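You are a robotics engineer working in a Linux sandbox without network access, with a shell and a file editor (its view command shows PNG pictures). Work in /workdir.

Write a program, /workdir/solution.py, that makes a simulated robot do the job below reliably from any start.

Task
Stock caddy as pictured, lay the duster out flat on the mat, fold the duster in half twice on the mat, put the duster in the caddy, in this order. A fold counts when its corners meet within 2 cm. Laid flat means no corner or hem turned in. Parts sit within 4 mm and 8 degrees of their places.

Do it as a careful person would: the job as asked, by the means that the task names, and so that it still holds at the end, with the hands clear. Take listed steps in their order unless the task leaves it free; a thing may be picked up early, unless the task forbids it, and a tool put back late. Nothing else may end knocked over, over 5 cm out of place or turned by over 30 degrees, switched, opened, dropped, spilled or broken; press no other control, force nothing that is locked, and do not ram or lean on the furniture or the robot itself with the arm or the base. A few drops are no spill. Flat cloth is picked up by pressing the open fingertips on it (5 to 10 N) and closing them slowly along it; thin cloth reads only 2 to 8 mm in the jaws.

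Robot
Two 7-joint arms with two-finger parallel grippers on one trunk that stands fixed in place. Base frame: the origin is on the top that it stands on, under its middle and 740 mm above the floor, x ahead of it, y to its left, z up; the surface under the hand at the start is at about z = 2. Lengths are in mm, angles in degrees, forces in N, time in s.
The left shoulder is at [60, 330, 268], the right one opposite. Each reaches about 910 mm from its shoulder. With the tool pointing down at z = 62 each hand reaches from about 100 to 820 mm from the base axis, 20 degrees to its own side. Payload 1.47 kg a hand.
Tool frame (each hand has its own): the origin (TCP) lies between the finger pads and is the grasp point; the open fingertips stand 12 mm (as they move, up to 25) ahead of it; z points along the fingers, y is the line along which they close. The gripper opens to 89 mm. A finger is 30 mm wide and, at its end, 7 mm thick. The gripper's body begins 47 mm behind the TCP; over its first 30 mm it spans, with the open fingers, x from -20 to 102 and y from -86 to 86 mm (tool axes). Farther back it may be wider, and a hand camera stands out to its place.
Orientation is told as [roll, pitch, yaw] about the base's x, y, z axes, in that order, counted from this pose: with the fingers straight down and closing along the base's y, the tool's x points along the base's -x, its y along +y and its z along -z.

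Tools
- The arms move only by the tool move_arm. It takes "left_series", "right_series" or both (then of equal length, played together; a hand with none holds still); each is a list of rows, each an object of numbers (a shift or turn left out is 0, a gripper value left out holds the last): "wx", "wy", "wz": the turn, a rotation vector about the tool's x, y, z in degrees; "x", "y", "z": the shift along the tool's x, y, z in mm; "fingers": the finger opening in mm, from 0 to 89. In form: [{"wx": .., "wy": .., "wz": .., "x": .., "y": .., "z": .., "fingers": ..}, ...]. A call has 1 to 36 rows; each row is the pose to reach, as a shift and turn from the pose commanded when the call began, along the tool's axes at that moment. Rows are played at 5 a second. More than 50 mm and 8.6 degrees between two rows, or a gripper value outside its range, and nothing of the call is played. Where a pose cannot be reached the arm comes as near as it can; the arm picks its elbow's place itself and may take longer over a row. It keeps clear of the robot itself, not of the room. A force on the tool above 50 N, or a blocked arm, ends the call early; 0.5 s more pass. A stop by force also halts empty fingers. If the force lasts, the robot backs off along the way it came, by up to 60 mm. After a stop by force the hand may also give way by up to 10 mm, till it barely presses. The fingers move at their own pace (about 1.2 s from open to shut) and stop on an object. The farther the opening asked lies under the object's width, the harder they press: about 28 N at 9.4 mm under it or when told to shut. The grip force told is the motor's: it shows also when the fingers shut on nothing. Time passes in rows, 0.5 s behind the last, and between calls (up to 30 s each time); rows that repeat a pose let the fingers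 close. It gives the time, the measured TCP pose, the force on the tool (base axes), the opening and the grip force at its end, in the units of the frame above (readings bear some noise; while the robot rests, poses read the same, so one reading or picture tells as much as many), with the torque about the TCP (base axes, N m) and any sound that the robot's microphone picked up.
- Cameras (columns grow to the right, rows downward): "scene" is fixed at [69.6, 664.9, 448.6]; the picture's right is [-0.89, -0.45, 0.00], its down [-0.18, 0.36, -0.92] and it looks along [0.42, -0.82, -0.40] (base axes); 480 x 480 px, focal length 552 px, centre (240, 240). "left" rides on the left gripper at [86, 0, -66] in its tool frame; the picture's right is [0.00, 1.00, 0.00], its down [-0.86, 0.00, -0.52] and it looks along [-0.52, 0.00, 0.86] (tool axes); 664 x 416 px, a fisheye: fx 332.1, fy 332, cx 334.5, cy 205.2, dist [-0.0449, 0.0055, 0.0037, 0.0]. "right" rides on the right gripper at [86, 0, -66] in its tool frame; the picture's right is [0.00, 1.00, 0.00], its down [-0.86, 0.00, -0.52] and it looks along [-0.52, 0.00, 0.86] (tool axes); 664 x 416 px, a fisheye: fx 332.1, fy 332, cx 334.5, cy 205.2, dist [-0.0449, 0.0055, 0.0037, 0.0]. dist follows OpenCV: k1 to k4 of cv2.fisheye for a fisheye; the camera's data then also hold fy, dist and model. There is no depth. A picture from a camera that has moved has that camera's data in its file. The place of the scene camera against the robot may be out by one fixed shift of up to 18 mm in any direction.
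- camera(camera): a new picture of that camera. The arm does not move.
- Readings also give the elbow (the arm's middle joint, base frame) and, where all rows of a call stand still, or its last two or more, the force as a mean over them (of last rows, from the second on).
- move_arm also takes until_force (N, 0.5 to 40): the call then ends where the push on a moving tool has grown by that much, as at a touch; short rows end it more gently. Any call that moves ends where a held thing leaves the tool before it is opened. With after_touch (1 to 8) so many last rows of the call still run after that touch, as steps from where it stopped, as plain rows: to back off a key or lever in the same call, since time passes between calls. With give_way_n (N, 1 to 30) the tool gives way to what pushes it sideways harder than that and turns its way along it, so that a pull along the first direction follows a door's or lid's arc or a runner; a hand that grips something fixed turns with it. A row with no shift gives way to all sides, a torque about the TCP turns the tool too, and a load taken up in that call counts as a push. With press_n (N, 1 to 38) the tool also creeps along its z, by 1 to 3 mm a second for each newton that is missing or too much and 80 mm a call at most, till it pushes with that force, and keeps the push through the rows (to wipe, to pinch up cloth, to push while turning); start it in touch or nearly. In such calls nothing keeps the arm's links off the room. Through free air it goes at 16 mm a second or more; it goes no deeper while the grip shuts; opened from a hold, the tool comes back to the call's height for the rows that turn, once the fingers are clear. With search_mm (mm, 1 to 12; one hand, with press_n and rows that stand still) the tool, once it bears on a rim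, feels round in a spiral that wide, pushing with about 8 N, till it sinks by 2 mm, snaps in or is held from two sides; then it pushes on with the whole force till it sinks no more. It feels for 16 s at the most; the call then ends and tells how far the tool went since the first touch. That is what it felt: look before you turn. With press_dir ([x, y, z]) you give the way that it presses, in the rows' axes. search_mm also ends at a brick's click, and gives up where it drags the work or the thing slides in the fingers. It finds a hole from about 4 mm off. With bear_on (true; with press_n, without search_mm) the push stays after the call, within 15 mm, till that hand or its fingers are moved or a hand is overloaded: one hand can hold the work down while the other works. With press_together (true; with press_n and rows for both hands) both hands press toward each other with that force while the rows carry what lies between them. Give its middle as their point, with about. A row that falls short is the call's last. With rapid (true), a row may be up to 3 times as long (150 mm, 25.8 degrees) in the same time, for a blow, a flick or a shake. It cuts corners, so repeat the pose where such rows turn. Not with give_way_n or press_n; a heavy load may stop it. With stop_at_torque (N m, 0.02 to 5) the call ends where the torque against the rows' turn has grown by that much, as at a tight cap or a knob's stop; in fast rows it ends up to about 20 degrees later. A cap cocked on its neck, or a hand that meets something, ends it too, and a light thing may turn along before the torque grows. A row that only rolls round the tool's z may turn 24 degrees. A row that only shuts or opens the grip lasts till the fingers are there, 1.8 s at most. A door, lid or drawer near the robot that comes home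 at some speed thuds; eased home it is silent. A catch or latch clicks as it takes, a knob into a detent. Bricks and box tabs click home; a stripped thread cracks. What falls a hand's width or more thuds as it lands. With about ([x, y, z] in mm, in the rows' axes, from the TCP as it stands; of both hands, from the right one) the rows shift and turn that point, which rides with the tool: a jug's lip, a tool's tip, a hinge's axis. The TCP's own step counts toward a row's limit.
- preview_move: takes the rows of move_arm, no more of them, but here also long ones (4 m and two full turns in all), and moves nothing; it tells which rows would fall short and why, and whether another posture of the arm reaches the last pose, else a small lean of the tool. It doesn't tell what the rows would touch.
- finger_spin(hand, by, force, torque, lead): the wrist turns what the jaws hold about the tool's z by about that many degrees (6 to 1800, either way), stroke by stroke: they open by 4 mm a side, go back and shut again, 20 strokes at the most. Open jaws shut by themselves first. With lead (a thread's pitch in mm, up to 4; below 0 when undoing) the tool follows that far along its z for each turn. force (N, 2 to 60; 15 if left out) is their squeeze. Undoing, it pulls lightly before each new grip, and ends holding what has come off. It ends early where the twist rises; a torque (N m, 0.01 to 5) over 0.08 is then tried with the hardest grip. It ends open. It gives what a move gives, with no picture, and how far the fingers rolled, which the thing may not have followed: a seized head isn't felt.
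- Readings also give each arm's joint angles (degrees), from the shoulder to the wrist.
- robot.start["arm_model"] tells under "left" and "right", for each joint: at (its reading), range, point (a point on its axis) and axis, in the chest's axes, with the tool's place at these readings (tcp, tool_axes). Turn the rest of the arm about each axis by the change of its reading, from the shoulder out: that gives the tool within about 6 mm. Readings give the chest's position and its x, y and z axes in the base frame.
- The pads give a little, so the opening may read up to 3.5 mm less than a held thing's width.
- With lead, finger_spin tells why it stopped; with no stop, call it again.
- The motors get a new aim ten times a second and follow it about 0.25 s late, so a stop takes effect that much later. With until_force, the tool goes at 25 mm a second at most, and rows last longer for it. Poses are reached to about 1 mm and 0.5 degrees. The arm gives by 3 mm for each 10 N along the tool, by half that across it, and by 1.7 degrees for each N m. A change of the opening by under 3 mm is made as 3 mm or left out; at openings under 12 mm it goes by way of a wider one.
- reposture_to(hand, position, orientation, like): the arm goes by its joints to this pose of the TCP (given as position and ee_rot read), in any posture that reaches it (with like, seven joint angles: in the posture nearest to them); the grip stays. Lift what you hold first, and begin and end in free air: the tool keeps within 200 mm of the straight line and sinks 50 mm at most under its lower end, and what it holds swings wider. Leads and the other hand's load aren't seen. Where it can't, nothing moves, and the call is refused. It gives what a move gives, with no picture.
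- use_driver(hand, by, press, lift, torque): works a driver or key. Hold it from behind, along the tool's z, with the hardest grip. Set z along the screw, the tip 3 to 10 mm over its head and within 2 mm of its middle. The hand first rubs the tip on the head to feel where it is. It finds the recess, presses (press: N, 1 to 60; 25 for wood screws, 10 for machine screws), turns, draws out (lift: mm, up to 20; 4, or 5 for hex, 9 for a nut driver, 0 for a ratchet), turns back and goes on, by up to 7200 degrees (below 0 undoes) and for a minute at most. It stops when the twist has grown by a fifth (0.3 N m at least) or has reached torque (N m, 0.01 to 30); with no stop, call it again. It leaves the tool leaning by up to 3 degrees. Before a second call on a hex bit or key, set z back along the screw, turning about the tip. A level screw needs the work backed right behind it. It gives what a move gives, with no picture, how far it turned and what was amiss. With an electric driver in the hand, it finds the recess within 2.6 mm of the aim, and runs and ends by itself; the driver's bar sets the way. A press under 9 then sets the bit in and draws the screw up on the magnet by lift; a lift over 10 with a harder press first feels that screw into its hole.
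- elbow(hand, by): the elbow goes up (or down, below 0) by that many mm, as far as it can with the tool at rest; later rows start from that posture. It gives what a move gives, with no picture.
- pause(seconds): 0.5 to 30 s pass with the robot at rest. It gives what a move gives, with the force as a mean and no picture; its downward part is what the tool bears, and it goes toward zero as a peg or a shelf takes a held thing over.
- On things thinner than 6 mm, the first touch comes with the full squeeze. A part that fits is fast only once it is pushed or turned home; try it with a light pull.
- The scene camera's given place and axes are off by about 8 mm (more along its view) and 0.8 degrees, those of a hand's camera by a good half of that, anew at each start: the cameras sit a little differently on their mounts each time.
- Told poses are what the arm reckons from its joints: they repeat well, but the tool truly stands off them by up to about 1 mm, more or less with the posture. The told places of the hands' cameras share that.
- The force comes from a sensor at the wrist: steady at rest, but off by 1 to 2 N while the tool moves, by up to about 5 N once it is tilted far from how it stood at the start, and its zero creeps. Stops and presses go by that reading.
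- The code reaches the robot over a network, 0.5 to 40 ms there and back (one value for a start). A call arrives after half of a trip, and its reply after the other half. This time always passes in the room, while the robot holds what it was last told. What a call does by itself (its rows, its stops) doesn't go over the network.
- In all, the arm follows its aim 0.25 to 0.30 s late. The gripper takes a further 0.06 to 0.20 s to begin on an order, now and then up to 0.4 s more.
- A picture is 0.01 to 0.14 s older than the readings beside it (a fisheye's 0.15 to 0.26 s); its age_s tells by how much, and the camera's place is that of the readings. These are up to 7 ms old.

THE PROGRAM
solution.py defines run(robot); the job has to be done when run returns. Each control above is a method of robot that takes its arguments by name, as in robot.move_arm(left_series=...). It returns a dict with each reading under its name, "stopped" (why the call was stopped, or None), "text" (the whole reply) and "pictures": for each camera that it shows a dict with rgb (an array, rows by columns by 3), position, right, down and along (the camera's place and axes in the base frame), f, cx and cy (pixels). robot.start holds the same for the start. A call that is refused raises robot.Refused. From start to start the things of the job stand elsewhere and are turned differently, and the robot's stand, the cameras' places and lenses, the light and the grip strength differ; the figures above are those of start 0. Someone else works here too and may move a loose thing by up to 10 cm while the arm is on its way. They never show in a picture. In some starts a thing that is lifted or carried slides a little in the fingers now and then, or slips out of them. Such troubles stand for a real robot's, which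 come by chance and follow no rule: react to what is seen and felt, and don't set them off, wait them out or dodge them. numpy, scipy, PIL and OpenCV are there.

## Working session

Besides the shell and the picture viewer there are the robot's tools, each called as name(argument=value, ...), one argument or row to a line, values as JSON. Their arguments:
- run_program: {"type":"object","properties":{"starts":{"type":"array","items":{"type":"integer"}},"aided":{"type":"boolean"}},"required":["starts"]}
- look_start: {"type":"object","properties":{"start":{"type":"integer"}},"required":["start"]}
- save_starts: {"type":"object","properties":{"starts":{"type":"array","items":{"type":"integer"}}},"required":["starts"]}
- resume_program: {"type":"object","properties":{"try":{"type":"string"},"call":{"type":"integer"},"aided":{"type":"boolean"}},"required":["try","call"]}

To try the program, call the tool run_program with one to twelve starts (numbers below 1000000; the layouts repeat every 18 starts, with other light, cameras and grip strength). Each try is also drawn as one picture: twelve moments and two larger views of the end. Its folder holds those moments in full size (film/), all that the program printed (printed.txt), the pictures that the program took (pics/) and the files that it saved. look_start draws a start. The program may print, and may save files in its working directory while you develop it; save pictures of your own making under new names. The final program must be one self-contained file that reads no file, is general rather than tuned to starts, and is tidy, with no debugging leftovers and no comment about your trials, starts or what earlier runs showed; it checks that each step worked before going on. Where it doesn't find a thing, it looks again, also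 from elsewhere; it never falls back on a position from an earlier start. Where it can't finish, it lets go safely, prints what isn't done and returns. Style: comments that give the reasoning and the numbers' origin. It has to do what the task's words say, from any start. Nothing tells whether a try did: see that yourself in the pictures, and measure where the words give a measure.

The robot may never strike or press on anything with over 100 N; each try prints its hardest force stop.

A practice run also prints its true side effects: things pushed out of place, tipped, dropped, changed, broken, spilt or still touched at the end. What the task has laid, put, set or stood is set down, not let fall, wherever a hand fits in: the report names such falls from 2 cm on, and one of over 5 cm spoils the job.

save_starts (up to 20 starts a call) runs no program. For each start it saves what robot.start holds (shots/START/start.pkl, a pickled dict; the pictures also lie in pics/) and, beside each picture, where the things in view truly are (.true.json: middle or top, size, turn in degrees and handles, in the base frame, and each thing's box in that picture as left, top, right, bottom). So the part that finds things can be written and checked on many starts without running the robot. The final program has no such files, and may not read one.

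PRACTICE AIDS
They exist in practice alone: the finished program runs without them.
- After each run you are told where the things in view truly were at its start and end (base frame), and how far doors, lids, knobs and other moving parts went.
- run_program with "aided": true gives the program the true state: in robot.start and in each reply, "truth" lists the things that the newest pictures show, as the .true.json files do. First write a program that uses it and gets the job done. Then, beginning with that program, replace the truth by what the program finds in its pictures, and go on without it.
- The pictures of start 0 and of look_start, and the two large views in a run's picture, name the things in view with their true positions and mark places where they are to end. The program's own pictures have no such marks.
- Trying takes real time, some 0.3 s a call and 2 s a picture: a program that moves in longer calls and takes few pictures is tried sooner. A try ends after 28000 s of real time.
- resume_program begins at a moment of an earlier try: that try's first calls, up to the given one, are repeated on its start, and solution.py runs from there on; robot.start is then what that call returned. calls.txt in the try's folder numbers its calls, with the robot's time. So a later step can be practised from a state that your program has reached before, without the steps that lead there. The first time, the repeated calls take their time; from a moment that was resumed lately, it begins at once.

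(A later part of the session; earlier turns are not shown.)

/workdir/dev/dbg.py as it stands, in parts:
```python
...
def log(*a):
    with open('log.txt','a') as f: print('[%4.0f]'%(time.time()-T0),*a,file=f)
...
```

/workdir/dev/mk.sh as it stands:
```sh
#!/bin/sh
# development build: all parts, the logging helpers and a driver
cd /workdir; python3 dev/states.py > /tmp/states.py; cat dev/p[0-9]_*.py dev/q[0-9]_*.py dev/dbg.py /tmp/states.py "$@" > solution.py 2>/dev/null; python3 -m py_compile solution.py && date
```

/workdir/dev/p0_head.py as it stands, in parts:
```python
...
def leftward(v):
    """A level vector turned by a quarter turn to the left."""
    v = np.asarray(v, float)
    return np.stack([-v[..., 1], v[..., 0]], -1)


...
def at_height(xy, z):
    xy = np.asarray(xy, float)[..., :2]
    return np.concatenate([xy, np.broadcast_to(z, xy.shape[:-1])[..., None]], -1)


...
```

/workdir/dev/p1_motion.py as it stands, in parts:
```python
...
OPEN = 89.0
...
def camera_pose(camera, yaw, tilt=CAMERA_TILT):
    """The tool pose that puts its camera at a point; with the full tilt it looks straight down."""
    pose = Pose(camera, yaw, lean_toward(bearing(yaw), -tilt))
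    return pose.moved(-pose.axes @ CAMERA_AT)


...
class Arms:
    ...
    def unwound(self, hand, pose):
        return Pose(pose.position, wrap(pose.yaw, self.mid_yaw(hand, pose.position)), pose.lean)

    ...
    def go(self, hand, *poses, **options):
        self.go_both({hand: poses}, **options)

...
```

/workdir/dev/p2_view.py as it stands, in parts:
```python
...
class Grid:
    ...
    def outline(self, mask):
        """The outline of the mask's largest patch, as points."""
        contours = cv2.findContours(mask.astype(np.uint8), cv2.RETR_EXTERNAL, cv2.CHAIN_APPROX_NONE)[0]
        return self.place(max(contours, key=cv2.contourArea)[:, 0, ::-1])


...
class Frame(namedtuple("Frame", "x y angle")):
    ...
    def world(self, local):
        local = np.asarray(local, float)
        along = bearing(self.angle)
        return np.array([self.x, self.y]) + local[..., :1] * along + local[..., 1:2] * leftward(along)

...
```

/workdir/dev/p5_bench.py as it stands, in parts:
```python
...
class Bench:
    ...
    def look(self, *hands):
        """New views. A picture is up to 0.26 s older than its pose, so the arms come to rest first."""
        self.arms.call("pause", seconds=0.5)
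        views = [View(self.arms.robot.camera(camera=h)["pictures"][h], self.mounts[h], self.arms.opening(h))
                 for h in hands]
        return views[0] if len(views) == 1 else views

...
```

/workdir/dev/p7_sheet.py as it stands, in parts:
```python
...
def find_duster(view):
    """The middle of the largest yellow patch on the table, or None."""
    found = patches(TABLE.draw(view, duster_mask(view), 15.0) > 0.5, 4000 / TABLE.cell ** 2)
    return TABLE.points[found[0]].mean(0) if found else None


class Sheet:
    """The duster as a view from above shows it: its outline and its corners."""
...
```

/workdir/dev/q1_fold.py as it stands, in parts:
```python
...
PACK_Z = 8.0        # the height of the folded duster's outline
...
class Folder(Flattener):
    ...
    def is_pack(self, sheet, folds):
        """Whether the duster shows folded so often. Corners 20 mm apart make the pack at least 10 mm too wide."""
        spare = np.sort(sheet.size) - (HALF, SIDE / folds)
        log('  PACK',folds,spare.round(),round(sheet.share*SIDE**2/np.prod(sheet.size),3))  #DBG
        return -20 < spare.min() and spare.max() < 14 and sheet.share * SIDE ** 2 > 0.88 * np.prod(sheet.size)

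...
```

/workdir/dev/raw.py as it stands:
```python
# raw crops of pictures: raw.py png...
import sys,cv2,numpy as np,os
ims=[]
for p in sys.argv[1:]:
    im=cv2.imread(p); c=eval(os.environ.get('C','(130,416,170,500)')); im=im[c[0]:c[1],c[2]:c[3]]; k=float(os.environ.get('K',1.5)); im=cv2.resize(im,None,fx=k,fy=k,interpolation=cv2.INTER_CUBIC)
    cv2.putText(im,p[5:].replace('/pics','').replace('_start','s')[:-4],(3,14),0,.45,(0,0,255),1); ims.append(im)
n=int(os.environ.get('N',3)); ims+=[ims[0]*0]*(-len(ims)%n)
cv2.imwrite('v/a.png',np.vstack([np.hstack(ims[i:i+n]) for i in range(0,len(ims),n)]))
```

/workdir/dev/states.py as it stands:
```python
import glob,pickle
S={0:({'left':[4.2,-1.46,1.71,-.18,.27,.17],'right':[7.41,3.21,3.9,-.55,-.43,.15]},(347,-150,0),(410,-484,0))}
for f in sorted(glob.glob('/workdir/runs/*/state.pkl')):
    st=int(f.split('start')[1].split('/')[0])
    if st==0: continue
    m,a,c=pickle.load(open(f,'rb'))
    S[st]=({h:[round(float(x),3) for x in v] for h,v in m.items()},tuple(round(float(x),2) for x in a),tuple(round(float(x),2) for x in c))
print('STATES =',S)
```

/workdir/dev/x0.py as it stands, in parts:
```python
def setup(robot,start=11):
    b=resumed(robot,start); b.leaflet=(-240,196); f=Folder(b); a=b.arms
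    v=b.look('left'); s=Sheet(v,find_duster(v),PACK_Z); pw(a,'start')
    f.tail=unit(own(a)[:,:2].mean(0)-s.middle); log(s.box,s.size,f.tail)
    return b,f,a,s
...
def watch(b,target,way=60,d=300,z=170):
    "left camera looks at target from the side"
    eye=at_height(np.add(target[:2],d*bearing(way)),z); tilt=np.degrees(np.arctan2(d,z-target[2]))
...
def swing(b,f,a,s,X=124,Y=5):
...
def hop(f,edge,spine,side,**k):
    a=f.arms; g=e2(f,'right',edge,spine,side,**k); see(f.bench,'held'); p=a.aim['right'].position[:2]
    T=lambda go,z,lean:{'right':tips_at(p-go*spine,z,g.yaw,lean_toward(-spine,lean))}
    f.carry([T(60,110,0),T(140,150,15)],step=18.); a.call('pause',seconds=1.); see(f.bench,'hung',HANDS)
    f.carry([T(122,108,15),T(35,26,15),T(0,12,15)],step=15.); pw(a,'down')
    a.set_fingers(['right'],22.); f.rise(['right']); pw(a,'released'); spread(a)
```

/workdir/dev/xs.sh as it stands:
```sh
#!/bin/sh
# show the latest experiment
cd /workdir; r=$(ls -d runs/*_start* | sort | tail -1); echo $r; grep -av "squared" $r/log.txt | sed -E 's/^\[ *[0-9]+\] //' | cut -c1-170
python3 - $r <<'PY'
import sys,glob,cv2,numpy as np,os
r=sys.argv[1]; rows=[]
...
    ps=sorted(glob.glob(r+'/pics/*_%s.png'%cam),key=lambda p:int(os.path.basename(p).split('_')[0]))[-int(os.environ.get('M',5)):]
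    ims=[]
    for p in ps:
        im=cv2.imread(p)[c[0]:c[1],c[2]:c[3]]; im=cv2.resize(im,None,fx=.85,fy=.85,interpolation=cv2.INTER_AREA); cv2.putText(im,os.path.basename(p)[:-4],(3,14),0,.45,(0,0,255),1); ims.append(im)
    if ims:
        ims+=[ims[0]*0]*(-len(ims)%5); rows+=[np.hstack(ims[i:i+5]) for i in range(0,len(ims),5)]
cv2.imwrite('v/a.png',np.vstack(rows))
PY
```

View /workdir/v/a.png

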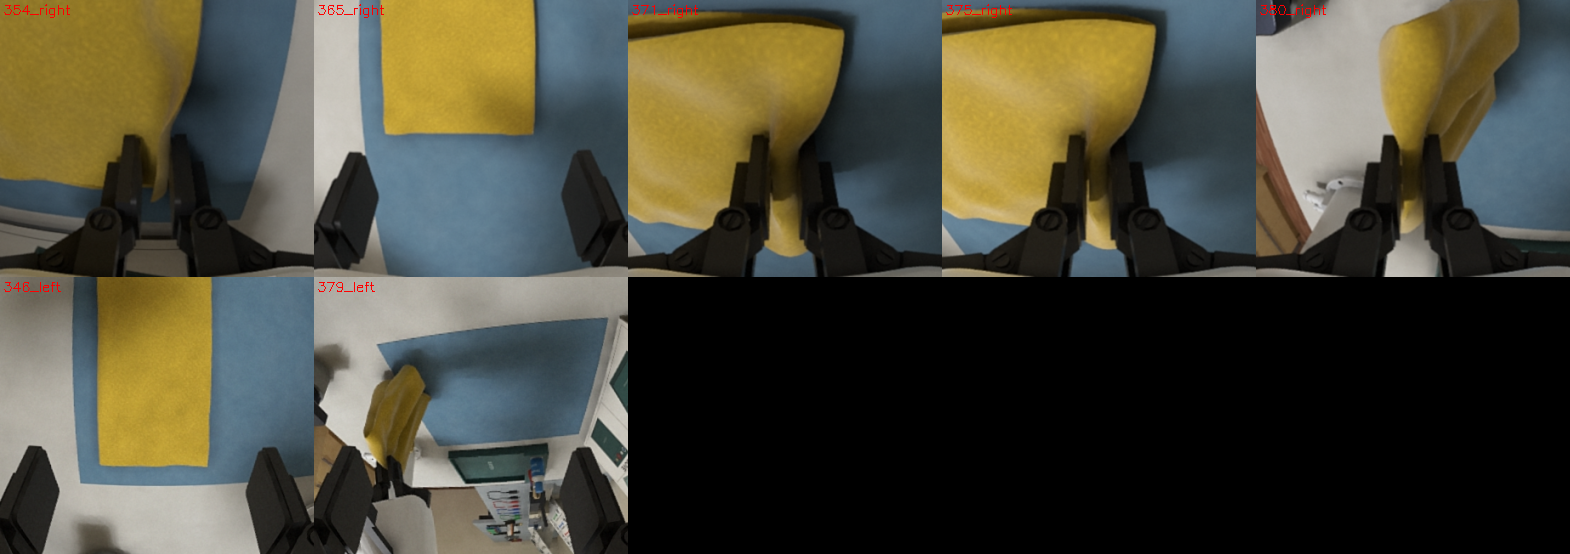

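```bash
cd /workdir; C='(0,416,60,600)' K=1.0 N=3 python3 dev/raw.py runs/068_start11/pics/388_right.png runs/068_start11/pics/369_right.png runs/069_start11/pics/354_right.png runs/069_start11/pics/365_right.png runs/069_start11/pics/371_right.png runs/067_start11/pics/380_right.png; ls runs/068_start11/pics/*.png
```

```text
runs/068_start11/pics/346_left.png
runs/068_start11/pics/360_left.png
runs/068_start11/pics/361_right.png
runs/068_start11/pics/368_left.png
runs/068_start11/pics/369_right.png
runs/068_start11/pics/375_left.png
runs/068_start11/pics/388_right.png
runs/068_start11/pics/400_right.png
```

View /workdir/v/a.png

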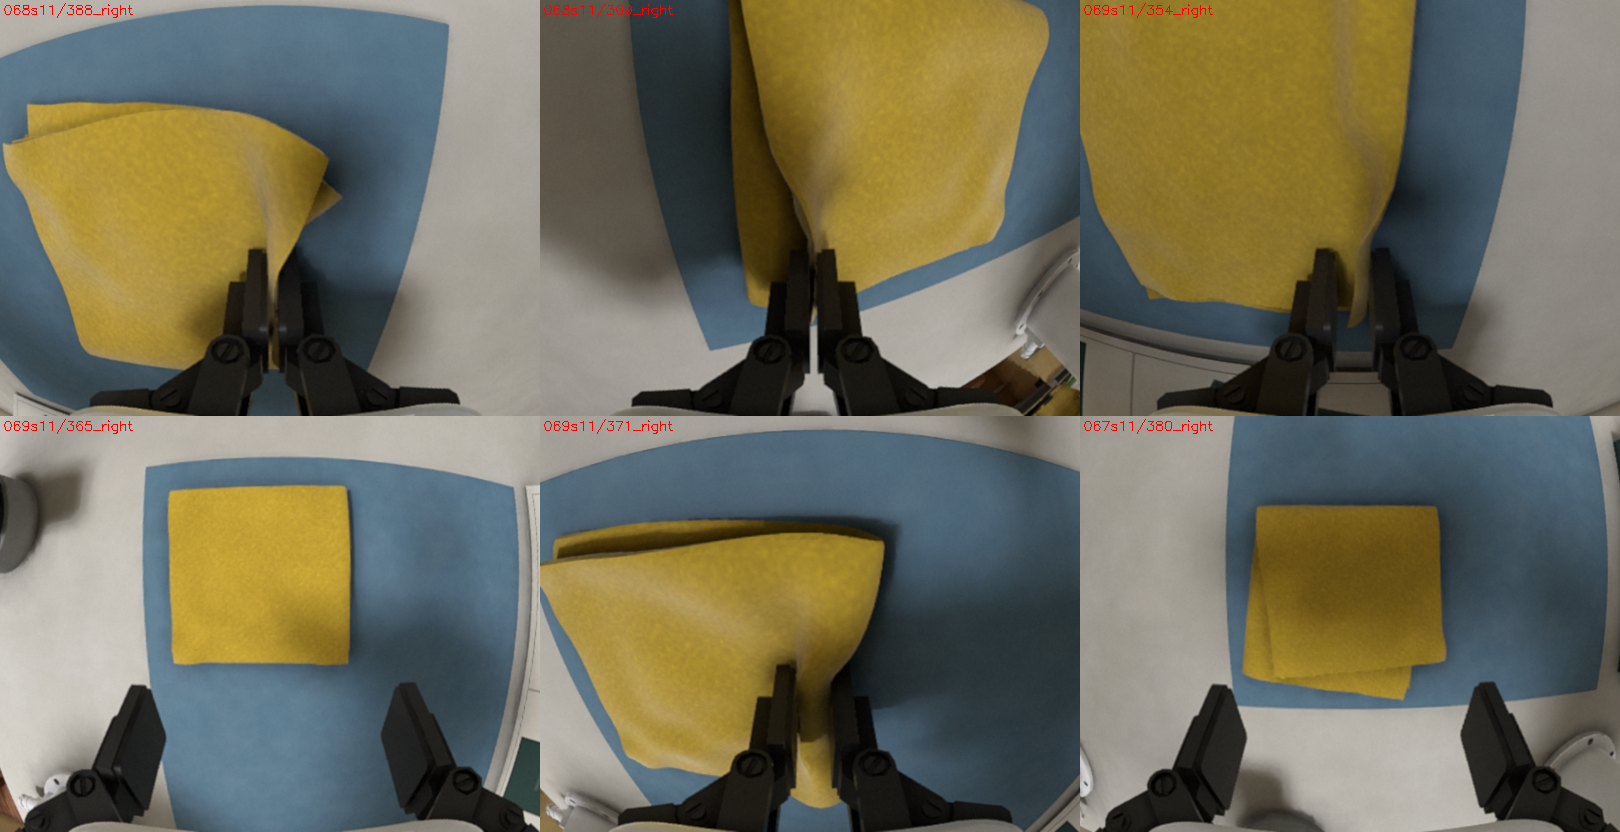

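```bash
cd /workdir; cat >> dev/x0.py <<'EOF'
def top(b,f,p,yaw=-90):
    a=b.arms; a.go('right',a.unwound('right',camera_pose(at_height(p,250),yaw,23)),fingers=OPEN); v=b.look('right'); s=Sheet(v,find_duster(v),PACK_Z); f.is_pack(s,2); return s
def edge_of(s,spine,along=0.):
    c=s.box.world((0,0))+along*leftward(spine); near_middle=s.outline[np.abs((s.outline-c)@leftward(spine))<15]; return c+((near_middle-c)@spine).max()*spine
EOF
cat > dev/x6.py <<'EOF'
def drive(robot):
    b,f,a,s=setup(robot)
    watch(b,(300,-90,20),80,380,300)
    O,fw,t=swing(b,f,a,s)
    for k in range(2):
        s=top(b,f,O-65*fw+65*t); e=edge_of(s,-t); log('edge',e)
        hop(f,e,-t,-1,span=36.,lean=4.)
EOF
sh dev/mk.sh dev/x0.py dev/x6.py
```

```text
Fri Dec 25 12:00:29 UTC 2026
```

resume_program(
  try="062_start11",
  call=297,
  aided=true,
)

```text
start 11: the program ran to its end; ended at 681 s after 59 calls; force stops 0; side effects: none; picture: runs/070_start11/film.png
truly, at the start (base frame, mm): screen spray middle [361.0, 156.0, 58.0], turned 170.0 degrees; swab tube middle [501.0, 218.0, 45.0], turned -132.0 degrees; air blower middle [475.0, 103.0, 54.0], turned -172.0 degrees; keyboard brush middle [462.0, 329.0, 48.0], turned 70.0 degrees; putty pot middle [610.0, 136.0, 30.0], turned -42.0 degrees; duster middle [212.0, 166.0, 19.0], its own corners [[318.0, 201.0, 17.0], [274.0, 137.0, 19.0], [102.0, 106.0, 1.0], [194.0, 235.0, 1.0]], 24% lying open; mat top [347.0, -150.0, 2.0], turned -90.0 degrees; caddy top [288.0, -475.0, 4.0], turned -90.0 degrees; leaflet middle [637.0, -175.0, 133.0], turned -89.0 degrees; red t-shirt middle [348.0, 587.0, 30.0], its own corners (two of the hem, then the upper outer ends) [[313.0, 598.0, 2.0], [323.0, 656.0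, 2.0], [304.0, 619.0, 23.0], [383.0, 587.0, 2.0]], the middle of its top edge [381.0, 651.0, 2.0], 21% lying open
truly, at the end (base frame, mm): screen spray middle [415.0, -386.0, 62.0], turned 140.0 degrees; swab tube middle [415.0, -428.0, 49.0], turned -161.0 degrees; air blower middle [414.0, -478.0, 58.0], turned 158.0 degrees; keyboard brush middle [415.0, -526.0, 52.0], turned 41.0 degrees; duster middle [284.0, -76.0, 11.0], its own corners [[235.0, -114.0, 2.0], [244.0, -130.0, 6.0], [191.0, -112.0, 2.0], [211.0, -59.0, 3.0]], 28% lying open; mat top [347.0, -150.0, 2.0], turned -90.0 degrees; caddy top [288.0, -475.0, 4.0], turned -90.0 degrees; leaflet middle [637.0, -175.0, 133.0], turned -89.0 degrees
```

```bash
cd /workdir; M=10 sh dev/xs.sh
```

```text
runs/070_start11
clock 12:00:43
start t 577 [[202,-138,7],[211,-137,7],[485,-134,6],[476,-137,4]] AB 274 DC 274 AD 9 BC 10 AC 283 BD 265 top 18 0.5 open 88.9 21.6
Frame(x=343.39410400390625, y=-72.09092712402344, angle=-0.0696258544921875) [274.97 134.07] [ 0. -1.]
gathered t=595.8 right [460.5, -24.4, 28.4] [-1.7, -0.3, 0.1] F [1.0, 2.4, 4.9] open 13.7 2.8 q [26, 25, 11, 119, -11, 36, -134] 
pinched [2.5] from [13.7] t 604 [[202,-136,8],[211,-136,7],[483,-141,6],[473,-143,4]] AB 271 DC 272 AD 9 BC 10 AC 281 BD 262 top 19 0.49 open 88.9 2.5
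P [116.81 -19.83]
down t 614 [[197,-130,3],[209,-135,2],[198,-137,7],[199,-126,10]] AB 8 DC 12 AD 13 BC 11 AC 8 BD 16 top 25 0.26 open 88.9 2.5
released t 616 [[198,-130,3],[210,-136,2],[199,-136,8],[199,-127,10]] AB 8 DC 13 AD 13 BC 9 AC 8 BD 16 top 20 0.27 open 88.9 19.4
SPREAD 16 xy 14
  PACK 2 [2. 3.] 0.984
edge [268.07  -1.05]
gathered t=632.7 right [268.8, -17.9, 29.1] [4.1, 0.2, 180.0] F [0.9, 2.1, 3.8] open 13.0 2.9 q [38, 8, 17, 145, -9, 30, 64] 
pinched [3.2] from [13.0] t 636 [[198,-130,2],[210,-135,3],[200,-133,9],[199,-126,10]] AB 9 DC 12 AD 13 BC 7 AC 8 BD 16 top 34 0.24 open 88.9 3.2
held t 637 [[198,-130,2],[210,-135,3],[200,-133,9],[199,-126,10]] AB 9 DC 12 AD 13 BC 7 AC 8 BD 16 top 34 0.24 open 88.9 3.2
hung t 643 [[203,-128,4],[213,-138,4],[221,-150,28],[226,-146,23]] AB 35 DC 28 AD 14 BC 8 AC 37 BD 24 top 167 0.14 open 88.9 2.5
down t 646 [[218,-134,2],[231,-139,5],[192,-112,2],[210,-85,7]] AB 50 DC 48 AD 14 BC 33 AC 34 BD 58 top 30 0.25 open 88.9 2.5
released t 649 [[219,-135,2],[232,-139,5],[191,-113,2],[209,-84,7]] AB 52 DC 49 AD 14 BC 34 AC 36 BD 60 top 34 0.26 open 88.9 22.3
SPREAD 60 xy 60
  PACK 2 [ 8. 14.] 0.844
edge [270.15   4.16]
gathered t=665.2 right [270.4, -13.7, 28.9] [3.9, -0.2, 179.9] F [0.3, 1.4, 4.5] open 11.9 0.9 q [30, 9, 25, 144, -11, 30, 66] 
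pinched [2.5] from [11.9] t 668 [[219,-136,3],[233,-140,5],[191,-106,2],[207,-83,6]] AB 54 DC 54 AD 15 BC 28 AC 41 BD 63 top 29 0.25 open 88.9 2.5
held t 670 [[219,-136,3],[233,-140,5],[191,-106,2],[207,-82,6]] AB 55 DC 54 AD 15 BC 29 AC 41 BD 64 top 29 0.25 open 88.9 2.5
hung t 675 [[234,-127,2],[242,-141,4],[191,-177,52],[203,-118,52]] AB 60 DC 79 AD 16 BC 60 AC 83 BD 66 top 171 0.15 open 88.9 2.5
down t 679 [[235,-114,2],[244,-130,6],[193,-112,2],[211,-59,3]] AB 60 DC 54 AD 19 BC 56 AC 42 BD 78 top 35 0.27 open 88.9 2.5
released t 681 [[235,-114,2],[244,-130,6],[191,-112,2],[211,-59,3]] AB 60 DC 56 AD 19 BC 57 AC 44 BD 78 top 35 0.28 open 88.9 22.3
SPREAD 78 xy 78
```

View /workdir/v/a.png

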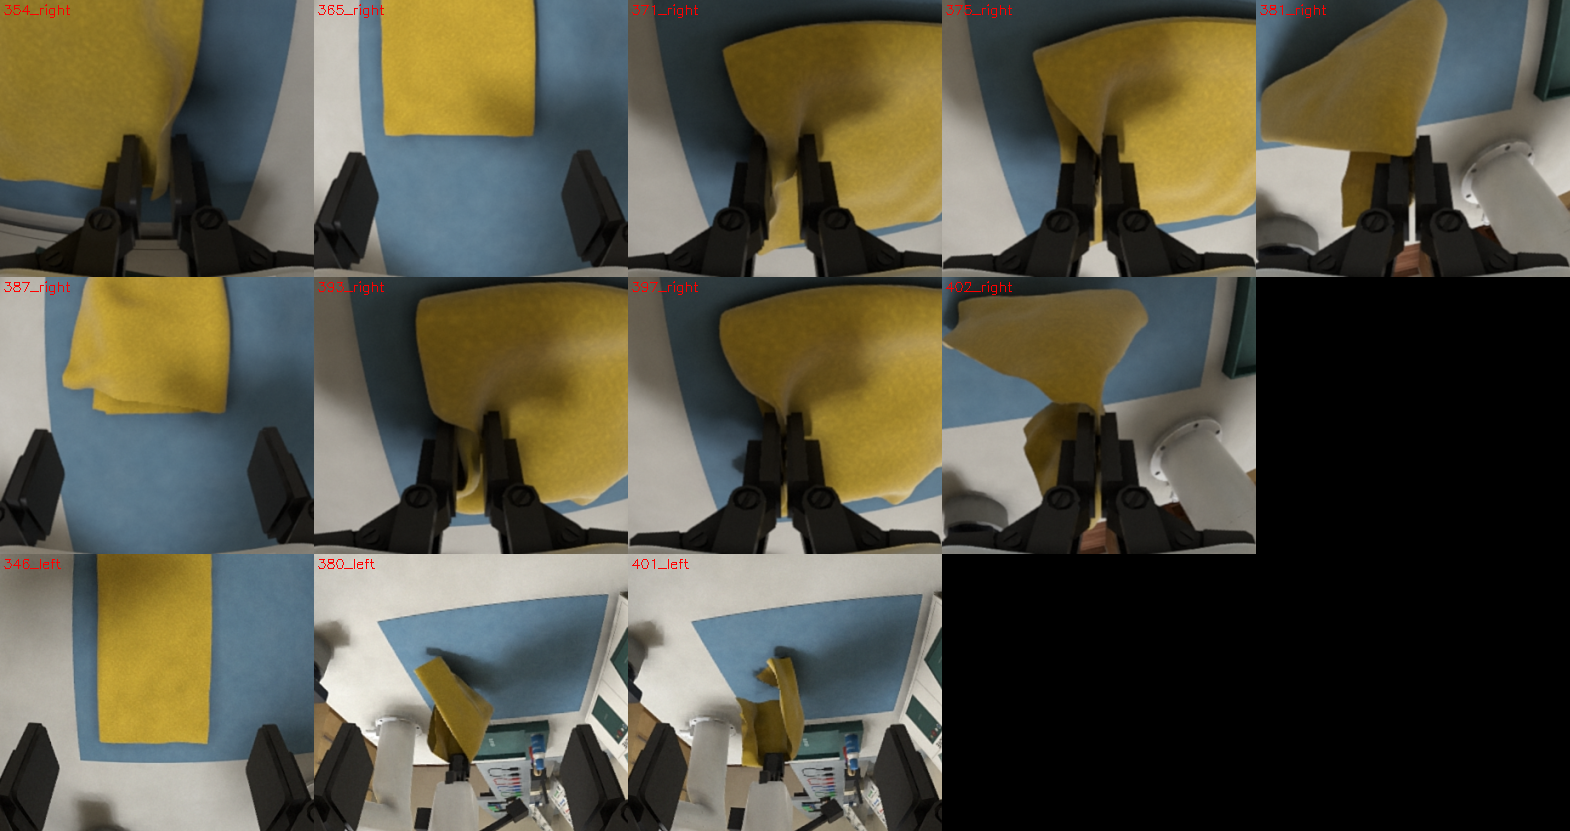

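```bash
cd /workdir; wc -l dev/p[0-9]_*.py dev/q[0-9]_*.py; cat dev/x0.py; cat dev/x6.py; cat dev/xs.sh
```

```text
    65 dev/p0_head.py
   248 dev/p1_motion.py
   159 dev/p2_view.py
   147 dev/p3_fix.py
   173 dev/p4_items.py
   169 dev/p5_bench.py
   356 dev/p6_stock.py
   129 dev/p7_sheet.py
   247 dev/p8_hands.py
   244 dev/p9_lay.py
   165 dev/q0_flat.py
   177 dev/q1_fold.py
  2279 total
def setup(robot,start=11):
    b=resumed(robot,start); b.leaflet=(-240,196); f=Folder(b); a=b.arms
    v=b.look('left'); s=Sheet(v,find_duster(v),PACK_Z); pw(a,'start')
    f.tail=unit(own(a)[:,:2].mean(0)-s.middle); log(s.box,s.size,f.tail)
    return b,f,a,s
def snap(b,h,tag):
    b.arms.robot.camera(camera=h); pw(b.arms,tag)
def see(b,tag,cams=('right',)):
    b.arms.call('pause',seconds=0.5)
    for c in cams: b.arms.reading.update(b.arms.robot.camera(camera=c))
    pw(b.arms,tag)
def spread(a,tag='SPREAD'):
    o=own(a); log(tag,'%.0f'%max(dist(p,q) for p in o for q in o),'xy %.0f'%max(dist(p[:2],q[:2]) for p in o for q in o))
def watch(b,target,way=60,d=300,z=170):
    "left camera looks at target from the side"
    eye=at_height(np.add(target[:2],d*bearing(way)),z); tilt=np.degrees(np.arctan2(d,z-target[2]))
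    b.move('left',camera_pose(eye,way+180,CAMERA_TILT-tilt+0),200.,fingers=OPEN)
def e2(f,hand,edge,spine,side,span=38.,gap=9.):
    "edge: point of the outline; spine: outward"
    a=f.arms; g=a.unwound(hand,touching(edge+(gap-span/2)*spine,heading(spine)-90*side,lean_toward(-spine,2.)))
    f.approach({hand:g},span,{other(hand)})
    a.press({hand:finger_rows(span,[*[span]*4,*np.arange(span-3,13,-3),13,13],-side)},PIN_FORCE); f.shut([hand]); show(a,hand,'e2'); return g
def e2(f,hand,edge,spine,side,span=38.,gap=9.,lean=2.):
    a=f.arms; g=a.unwound(hand,touching(edge+(gap-span/2)*spine,heading(spine)-90*side,lean_toward(-spine,lean))); g=g.moved(UP*span/2*np.sin(np.radians(lean)))
    f.approach({hand:g},span,{other(hand)})
    a.press({hand:finger_rows(span,[*[span]*3,*np.arange(span-3,13,-3),13,13],-side)},PIN_FORCE); show(a,hand,'gathered'); a.robot.camera(camera=hand); f.shut([hand]); return g
def swing(b,f,a,s,X=124,Y=5):
    t=bearing(wrap(s.box.angle,heading(f.tail),90.)); fw=bearing(s.box.angle)
    O=s.box.world((0,0))-s.size[1]/2*t; R=HALF-20
    g=e2(f,'right',O+R*fw,-t,1); P=a.aim['right'].position[:2]-O; log('P',P)
    r=np.linalg.norm(P); be=np.degrees(np.arcsin(P@t/r))
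    def at(phi,h,lean,trail):
        rad=np.cos(np.radians(phi))*fw+np.sin(np.radians(phi))*t; yaw=g.yaw-np.interp(phi,(be,160),(0,180))
        return {'right':tips_at(O+np.sqrt(r*r-h*h)*rad,h,yaw,lean_toward(rad,lean)+lean_toward(leftward(rad),trail))}
    f.carry([at(*q) for q in [(be+2,35,5,0),(35,60,10,10),(55,60,10,15),(72,55,10,15),(90,50,10,15),(110,48,10,15),(130,48,10,15),(145,48,10,15)]],step=14.)
    end=O-X*fw+Y*t
    def fin(short,h,trail): return {'right':tips_at(end+short*t+(X-np.sqrt(X**2-h*h))*fw,h,g.yaw-180,lean_toward(t,trail))}
    f.carry([fin(*q) for q in ((26,45,20),(14,28,20),(4,14,20))],step=6.); pw(a,'down')
    a.set_fingers(["right"],20.); f.rise(["right"]); pw(a,'released'); spread(a)
    return O,fw,t
def hop(f,edge,spine,side,**k):
    a=f.arms; g=e2(f,'right',edge,spine,side,**k); see(f.bench,'held'); p=a.aim['right'].position[:2]
    T=lambda go,z,lean:{'right':tips_at(p-go*spine,z,g.yaw,lean_toward(-spine,lean))}
    f.carry([T(60,110,0),T(140,150,15)],step=18.); a.call('pause',seconds=1.); see(f.bench,'hung',HANDS)
    f.carry([T(122,108,15),T(35,26,15),T(0,12,15)],step=15.); pw(a,'down')
    a.set_fingers(['right'],22.); f.rise(['right']); pw(a,'released'); spread(a)
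def top(b,f,p,yaw=-90):
    a=b.arms; a.go('right',a.unwound('right',camera_pose(at_height(p,250),yaw,23)),fingers=OPEN); v=b.look('right'); s=Sheet(v,find_duster(v),PACK_Z); f.is_pack(s,2); return s
def edge_of(s,spine,along=0.):
    c=s.box.world((0,0))+along*leftward(spine); near_middle=s.outline[np.abs((s.outline-c)@leftward(spine))<15]; return c+((near_middle-c)@spine).max()*spine
def drive(robot):
    b,f,a,s=setup(robot)
    watch(b,(300,-90,20),80,380,300)
    O,fw,t=swing(b,f,a,s)
    for k in range(2):
        s=top(b,f,O-65*fw+65*t); e=edge_of(s,-t); log('edge',e)
        hop(f,e,-t,-1,span=36.,lean=4.)
#!/bin/sh
# show the latest experiment
cd /workdir; r=$(ls -d runs/*_start* | sort | tail -1); echo $r; grep -av "squared" $r/log.txt | sed -E 's/^\[ *[0-9]+\] //' | cut -c1-170
python3 - $r <<'PY'
import sys,glob,cv2,numpy as np,os
r=sys.argv[1]; rows=[]
for cam,c in (('right',(90,416,150,520)),("left",(70,396,150,520))):
    ps=sorted(glob.glob(r+'/pics/*_%s.png'%cam),key=lambda p:int(os.path.basename(p).split('_')[0]))[-int(os.environ.get('M',5)):]
    ims=[]
    for p in ps:
        im=cv2.imread(p)[c[0]:c[1],c[2]:c[3]]; im=cv2.resize(im,None,fx=.85,fy=.85,interpolation=cv2.INTER_AREA); cv2.putText(im,os.path.basename(p)[:-4],(3,14),0,.45,(0,0,255),1); ims.append(im)
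    if ims:
        ims+=[ims[0]*0]*(-len(ims)%5); rows+=[np.hstack(ims[i:i+5]) for i in range(0,len(ims),5)]
cv2.imwrite('v/a.png',np.vstack(rows))
PY
```

```bash
cd /workdir; cat dev/q1_*.py
```

```text
# ---------------------------------------------------------------------------------------------
# Folding the duster and putting it away
# ---------------------------------------------------------------------------------------------

HALF = SIDE / 2
PACK_Z = 8.0        # the height of the folded duster's outline
SPINE_PINCH = 44.0  # the opening that takes the pack's spine and its first two strips
SPINE_GAP = 9.0     # the outer finger comes down this far outside the spine


def pleat_height(opening):
    return opening // (2 * STRIP) * STRIP


def lay_path(pleat):
    """How the fingertips lay down a half that hangs from such a pleat: (way to go, height over the floor).

    Forward they go a little faster than down, which keeps it taut.
    """
    hang = HALF - pleat
    return (hang + 42, hang + 27), (hang + 12, hang - 3), (25.0, 24.0), (0.0, 9.0)


class Folder(Flattener):
    """Folds the duster by lifting it along a middle line: its halves then hang corner to corner."""

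    def fold_plans(self, ends, insets, goals, places, opening):
        """Ways to lift the line between two ends, turn it to one of the headings and lay the pack about a place."""
        mat, line, pleat = self.bench.mat, ends[1] - ends[0], pleat_height(opening)
        path = lay_path(pleat)

        def stations(inset, twists, goal, way, place, lean, detour):
            pair = Pair(ends.mean(0), heading(line), np.linalg.norm(line) - 2 * inset, 0, twists)
            forward = bearing(mat.angle + goal - 90 * way)
            laid = pair._replace(middle=mat.world(place) + (HALF / 2 - pleat + 3) * forward, heading=mat.angle + goal)
            across, turn_by = laid.middle - path[0][0] * forward - pair.middle, laid.heading - pair.heading
            turning = [pair._replace(heading=pair.heading + share * turn_by).at(
                MAT_Z + path[0][1], share * across + (detour * (share > 0), 0)) for share in (0, 0.25, 0.5, 0.75)]
            return [pair.touching(), *turning, *(
                laid.at(MAT_Z + z, -to_go * forward, lean_toward(-forward, lean)) for to_go, z in path)]

        for inset, twists, goal, way, place, lean, detour in product(insets, twist_choices(), goals, (1, -1), places,
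                                                                     (TRAIL_LEAN, 10, 0), (0, 35)):
            plan = partial(stations, inset, twists, goal, way, place, lean, detour)
            yield lean / 20 - insets.index(inset) / 2 - dist(place, places[0]) / 100 - detour / 200, plan, plan

    def fold(self, opening, readings, *choices):
        """Pinch up a middle line from this opening, if the jaws then read one clean pleat, and lay it down again.

        Gives the sight of the result.
        """
        plan = self.best(self.fold_plans(*choices, opening), min(opening, 50.0))
        if not plan:
            raise Trouble("there is no room to fold the duster")
        stations = plan()
        log('FOLD',plan.args,opening,[{h[0]:(p.position.astype(int).tolist(),int(p.yaw)) for h,p in st.items()} for st in (stations[0],stations[-1])])  #DBG
        self.pinch(stations[0], opening)
        if not all(readings[0] < self.arms.opening(hand) < readings[1] for hand in HANDS):
            self.release(HANDS, opening)
            raise Trouble("the middle line could not be pinched up")
        self.carry(stations[1:-3], step=18.0)
        self.arms.call("pause", seconds=3.0)
        pw(self.arms,'hung3')  #DBG
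        self.carry(stations[-3:], step=18.0)
        self.arms.set_fingers(HANDS, 22.0)
        self.rise(HANDS)
        self.tail = unit(middle_of(stations[-4]) - middle_of(stations[-1]))
        return self.look(middle_of(stations[-1]) + HALF / 2 * self.tail, 330.0, PACK_Z)

    def fold_once(self, sheet):
        """Fold the near half and the far one together. The pack is laid down a quarter turn round, because only
        side by side can the hands stand as close together as the second fold needs."""
        ends = (sheet.quad[[0, 1]] + sheet.quad[[3, 2]]) / 2
        return self.fold(WIDE_PINCH, (1.4, 3.6), ends, (18, 30, 42), (0, 180), list(product((10, 24, -4), (80, 98))))

    def fold_again(self, sheet):
        ends = sheet.box.world(np.outer((-0.5, 0.5), (0, sheet.size[1])))
        opening = WIDE_PINCH + 2 * STRIP * variant(self.arms, 2)  #DBG
        return self.fold(opening, (1.4, 16.0), ends, (15, 11, 7), (90,), list(product((40, 0, 80), (50, 80))))

    def stow_plans(self, sheet, spine):
        """Ways to take the pack by its spine, which faces that way, and draw it down into the tray."""
        tray, along = self.bench.caddy.world(TRAY_MIDDLE), leftward(spine)
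        near_middle = sheet.outline[np.abs((sheet.outline - sheet.middle) @ along) < 15]
        reach = ((near_middle - sheet.middle) @ spine).max() + SPINE_GAP - SPINE_PINCH / 2
        (_, high), *path = lay_path(2 * STRIP)

        def stations(side, quarter, lean, x, ahead):
            # With this lean the inner finger bears the push and the outer one reaches below the pack's top.
            grip = touching(sheet.middle + reach * spine, heading(spine) - 90 * side, lean_toward(-spine, 2.0))
            grip = self.arms.unwound("right", grip)
            forward = bearing(wrap(self.bench.caddy.angle + 90, heading(spine) + quarter, 180.0))
            yaw = grip.yaw + wrap(heading(forward) - heading(spine))
            end, back = tray + (x, 0) + (HALF / 2 - 2 * STRIP + ahead) * forward, lean_toward(-forward, lean)
            # On the way it hangs above the tallest item; its lower edge comes down inside the rim.
            lift = grip.moved(at_height(-60 * spine, 130.0))
            return [{"right": pose} for pose in (grip, lift, lift.at_z(290.0), tips_at(tray, 265.0, yaw), *(
                tips_at(end - to_go * forward, CADDY_FLOOR + z, yaw, back * (to_go > 0))
                for to_go, z in ((path[0][0] + 5, high + CADDY_TOP), *path)))]

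        for side, quarter, lean, x, ahead in product((1, -1), (-90, 90), (15, 0, 25), (0, -8, 8), (6, 0, 16)):
            plan = partial(stations, side, quarter, lean, x, ahead)
            yield -abs(lean - 15) / 60 - abs(x) / 40 - abs(ahead - 6) / 60, plan, (plan, side)

    def take_spine(self, grip, side):
        """One finger pins all four layers, so that they can't shift; the other pushes the spine up against it."""
        self.approach(grip, SPINE_PINCH, ())
        z0=self.arms.aim['right'].position[2]-tip_reach(SPINE_PINCH)  #DBG
        rows = finger_rows(SPINE_PINCH, [*[SPINE_PINCH] * 4, *closing(SPINE_PINCH)], -side)
        self.arms.press({"right": rows}, PIN_FORCE)
        show(self.arms,'right','  spine tips from %.1f to %.1f T %s'%(z0,self.arms.aim['right'].position[2]-tip_reach(16),self.arms.torque('right')))  #DBG
        self.shut(grip)
        self.bench.look("right")  #DBG
        if not self.holds("right", 3.0):
            raise Trouble("the fingers missed the pack's spine")

    def leave_spine(self, side):
        """Open the outer finger alone, which draws the spine out flat."""
        rows = finger_rows(0.0, [0, 0, 0, *np.linspace(14, 38, 5), 38], -side)
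        self.arms.press({"right": rows}, LIGHT_FORCE)
        pw(self.arms,'released')  #DBG
        self.rise(["right"])

    def stow(self, sheet):
        """Take the folded duster by its spine and lay it in the caddy's tray; gives the sight of it there."""
        arms = self.arms
        self.bench.park("left")
        self.bench.relocate_caddy()
        spine = bearing(wrap(sheet.box.angle, heading(-self.tail), 90.0))
        plan, side = self.best(self.stow_plans(sheet, spine), SPINE_PINCH) or (None, 0)
        if not plan:
            raise Trouble("there is no room to lay the duster in the caddy")
        stations = plan()
        log('STOW',plan.args,[{h[0]:(p.position.astype(int).tolist(),int(p.yaw),p.lean.round()) for h,p in st.items()} for st in (stations[0],stations[3],stations[-1])])  #DBG
        self.take_spine(stations[0], side)
        self.carry(stations[1:3], step=18.0)
        pw(arms,'lifted')  #DBG
        self.carry(stations[3:5], step=22.0)
        arms.call("pause", seconds=2.5)
        pw(arms,'hung')  #DBG
        self.carry(stations[5:], step=15.0)
        pw(arms,'down')  #DBG
        self.leave_spine(side)
        arms.go("right", arms.aim["right"].at_z(190.0))
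        return self.look(self.bench.caddy.world(TRAY_MIDDLE), 330.0, PACK_Z + 4)

    def is_pack(self, sheet, folds):
        """Whether the duster shows folded so often. Corners 20 mm apart make the pack at least 10 mm too wide."""
        spare = np.sort(sheet.size) - (HALF, SIDE / folds)
        log('  PACK',folds,spare.round(),round(sheet.share*SIDE**2/np.prod(sheet.size),3))  #DBG
        return -20 < spare.min() and spare.max() < 14 and sheet.share * SIDE ** 2 > 0.88 * np.prod(sheet.size)

    def in_tray(self, sheet):
        return (np.abs(self.bench.caddy.local(sheet.outline) - TRAY_MIDDLE) < TRAY_SIZE / 2 + 2).all()

    def put_away(self, middle):
        """Lay the duster flat, fold it twice and stow it. What isn't a neat pack on the way is opened again."""
        folds, sheet = 0, None
        for _ in range(9):
            if folds == 0:
                sheet = self.lay_flat(middle, folded=sheet is not None and sheet.share < 0.7)
            try:
                sheet = (self.fold_once, self.fold_again, self.stow)[folds](sheet)
                if folds == 2 and self.is_pack(sheet, 2) and self.in_tray(sheet):
                    return
                folds = min(folds + 1, 2)
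            except Trouble as why:
                print(f"Trying again: {why}")
                log('TROUBLE',why)  #DBG
                self.set_down()
                sheet = self.look(sheet.middle, z=PACK_Z)
            if not (folds and self.is_pack(sheet, folds) and self.on_mat(sheet.outline)):
                log('REDO')  #DBG
                folds, middle, self.tail = 0, sheet.middle, None
        raise Trouble("the duster would not stay folded")
```

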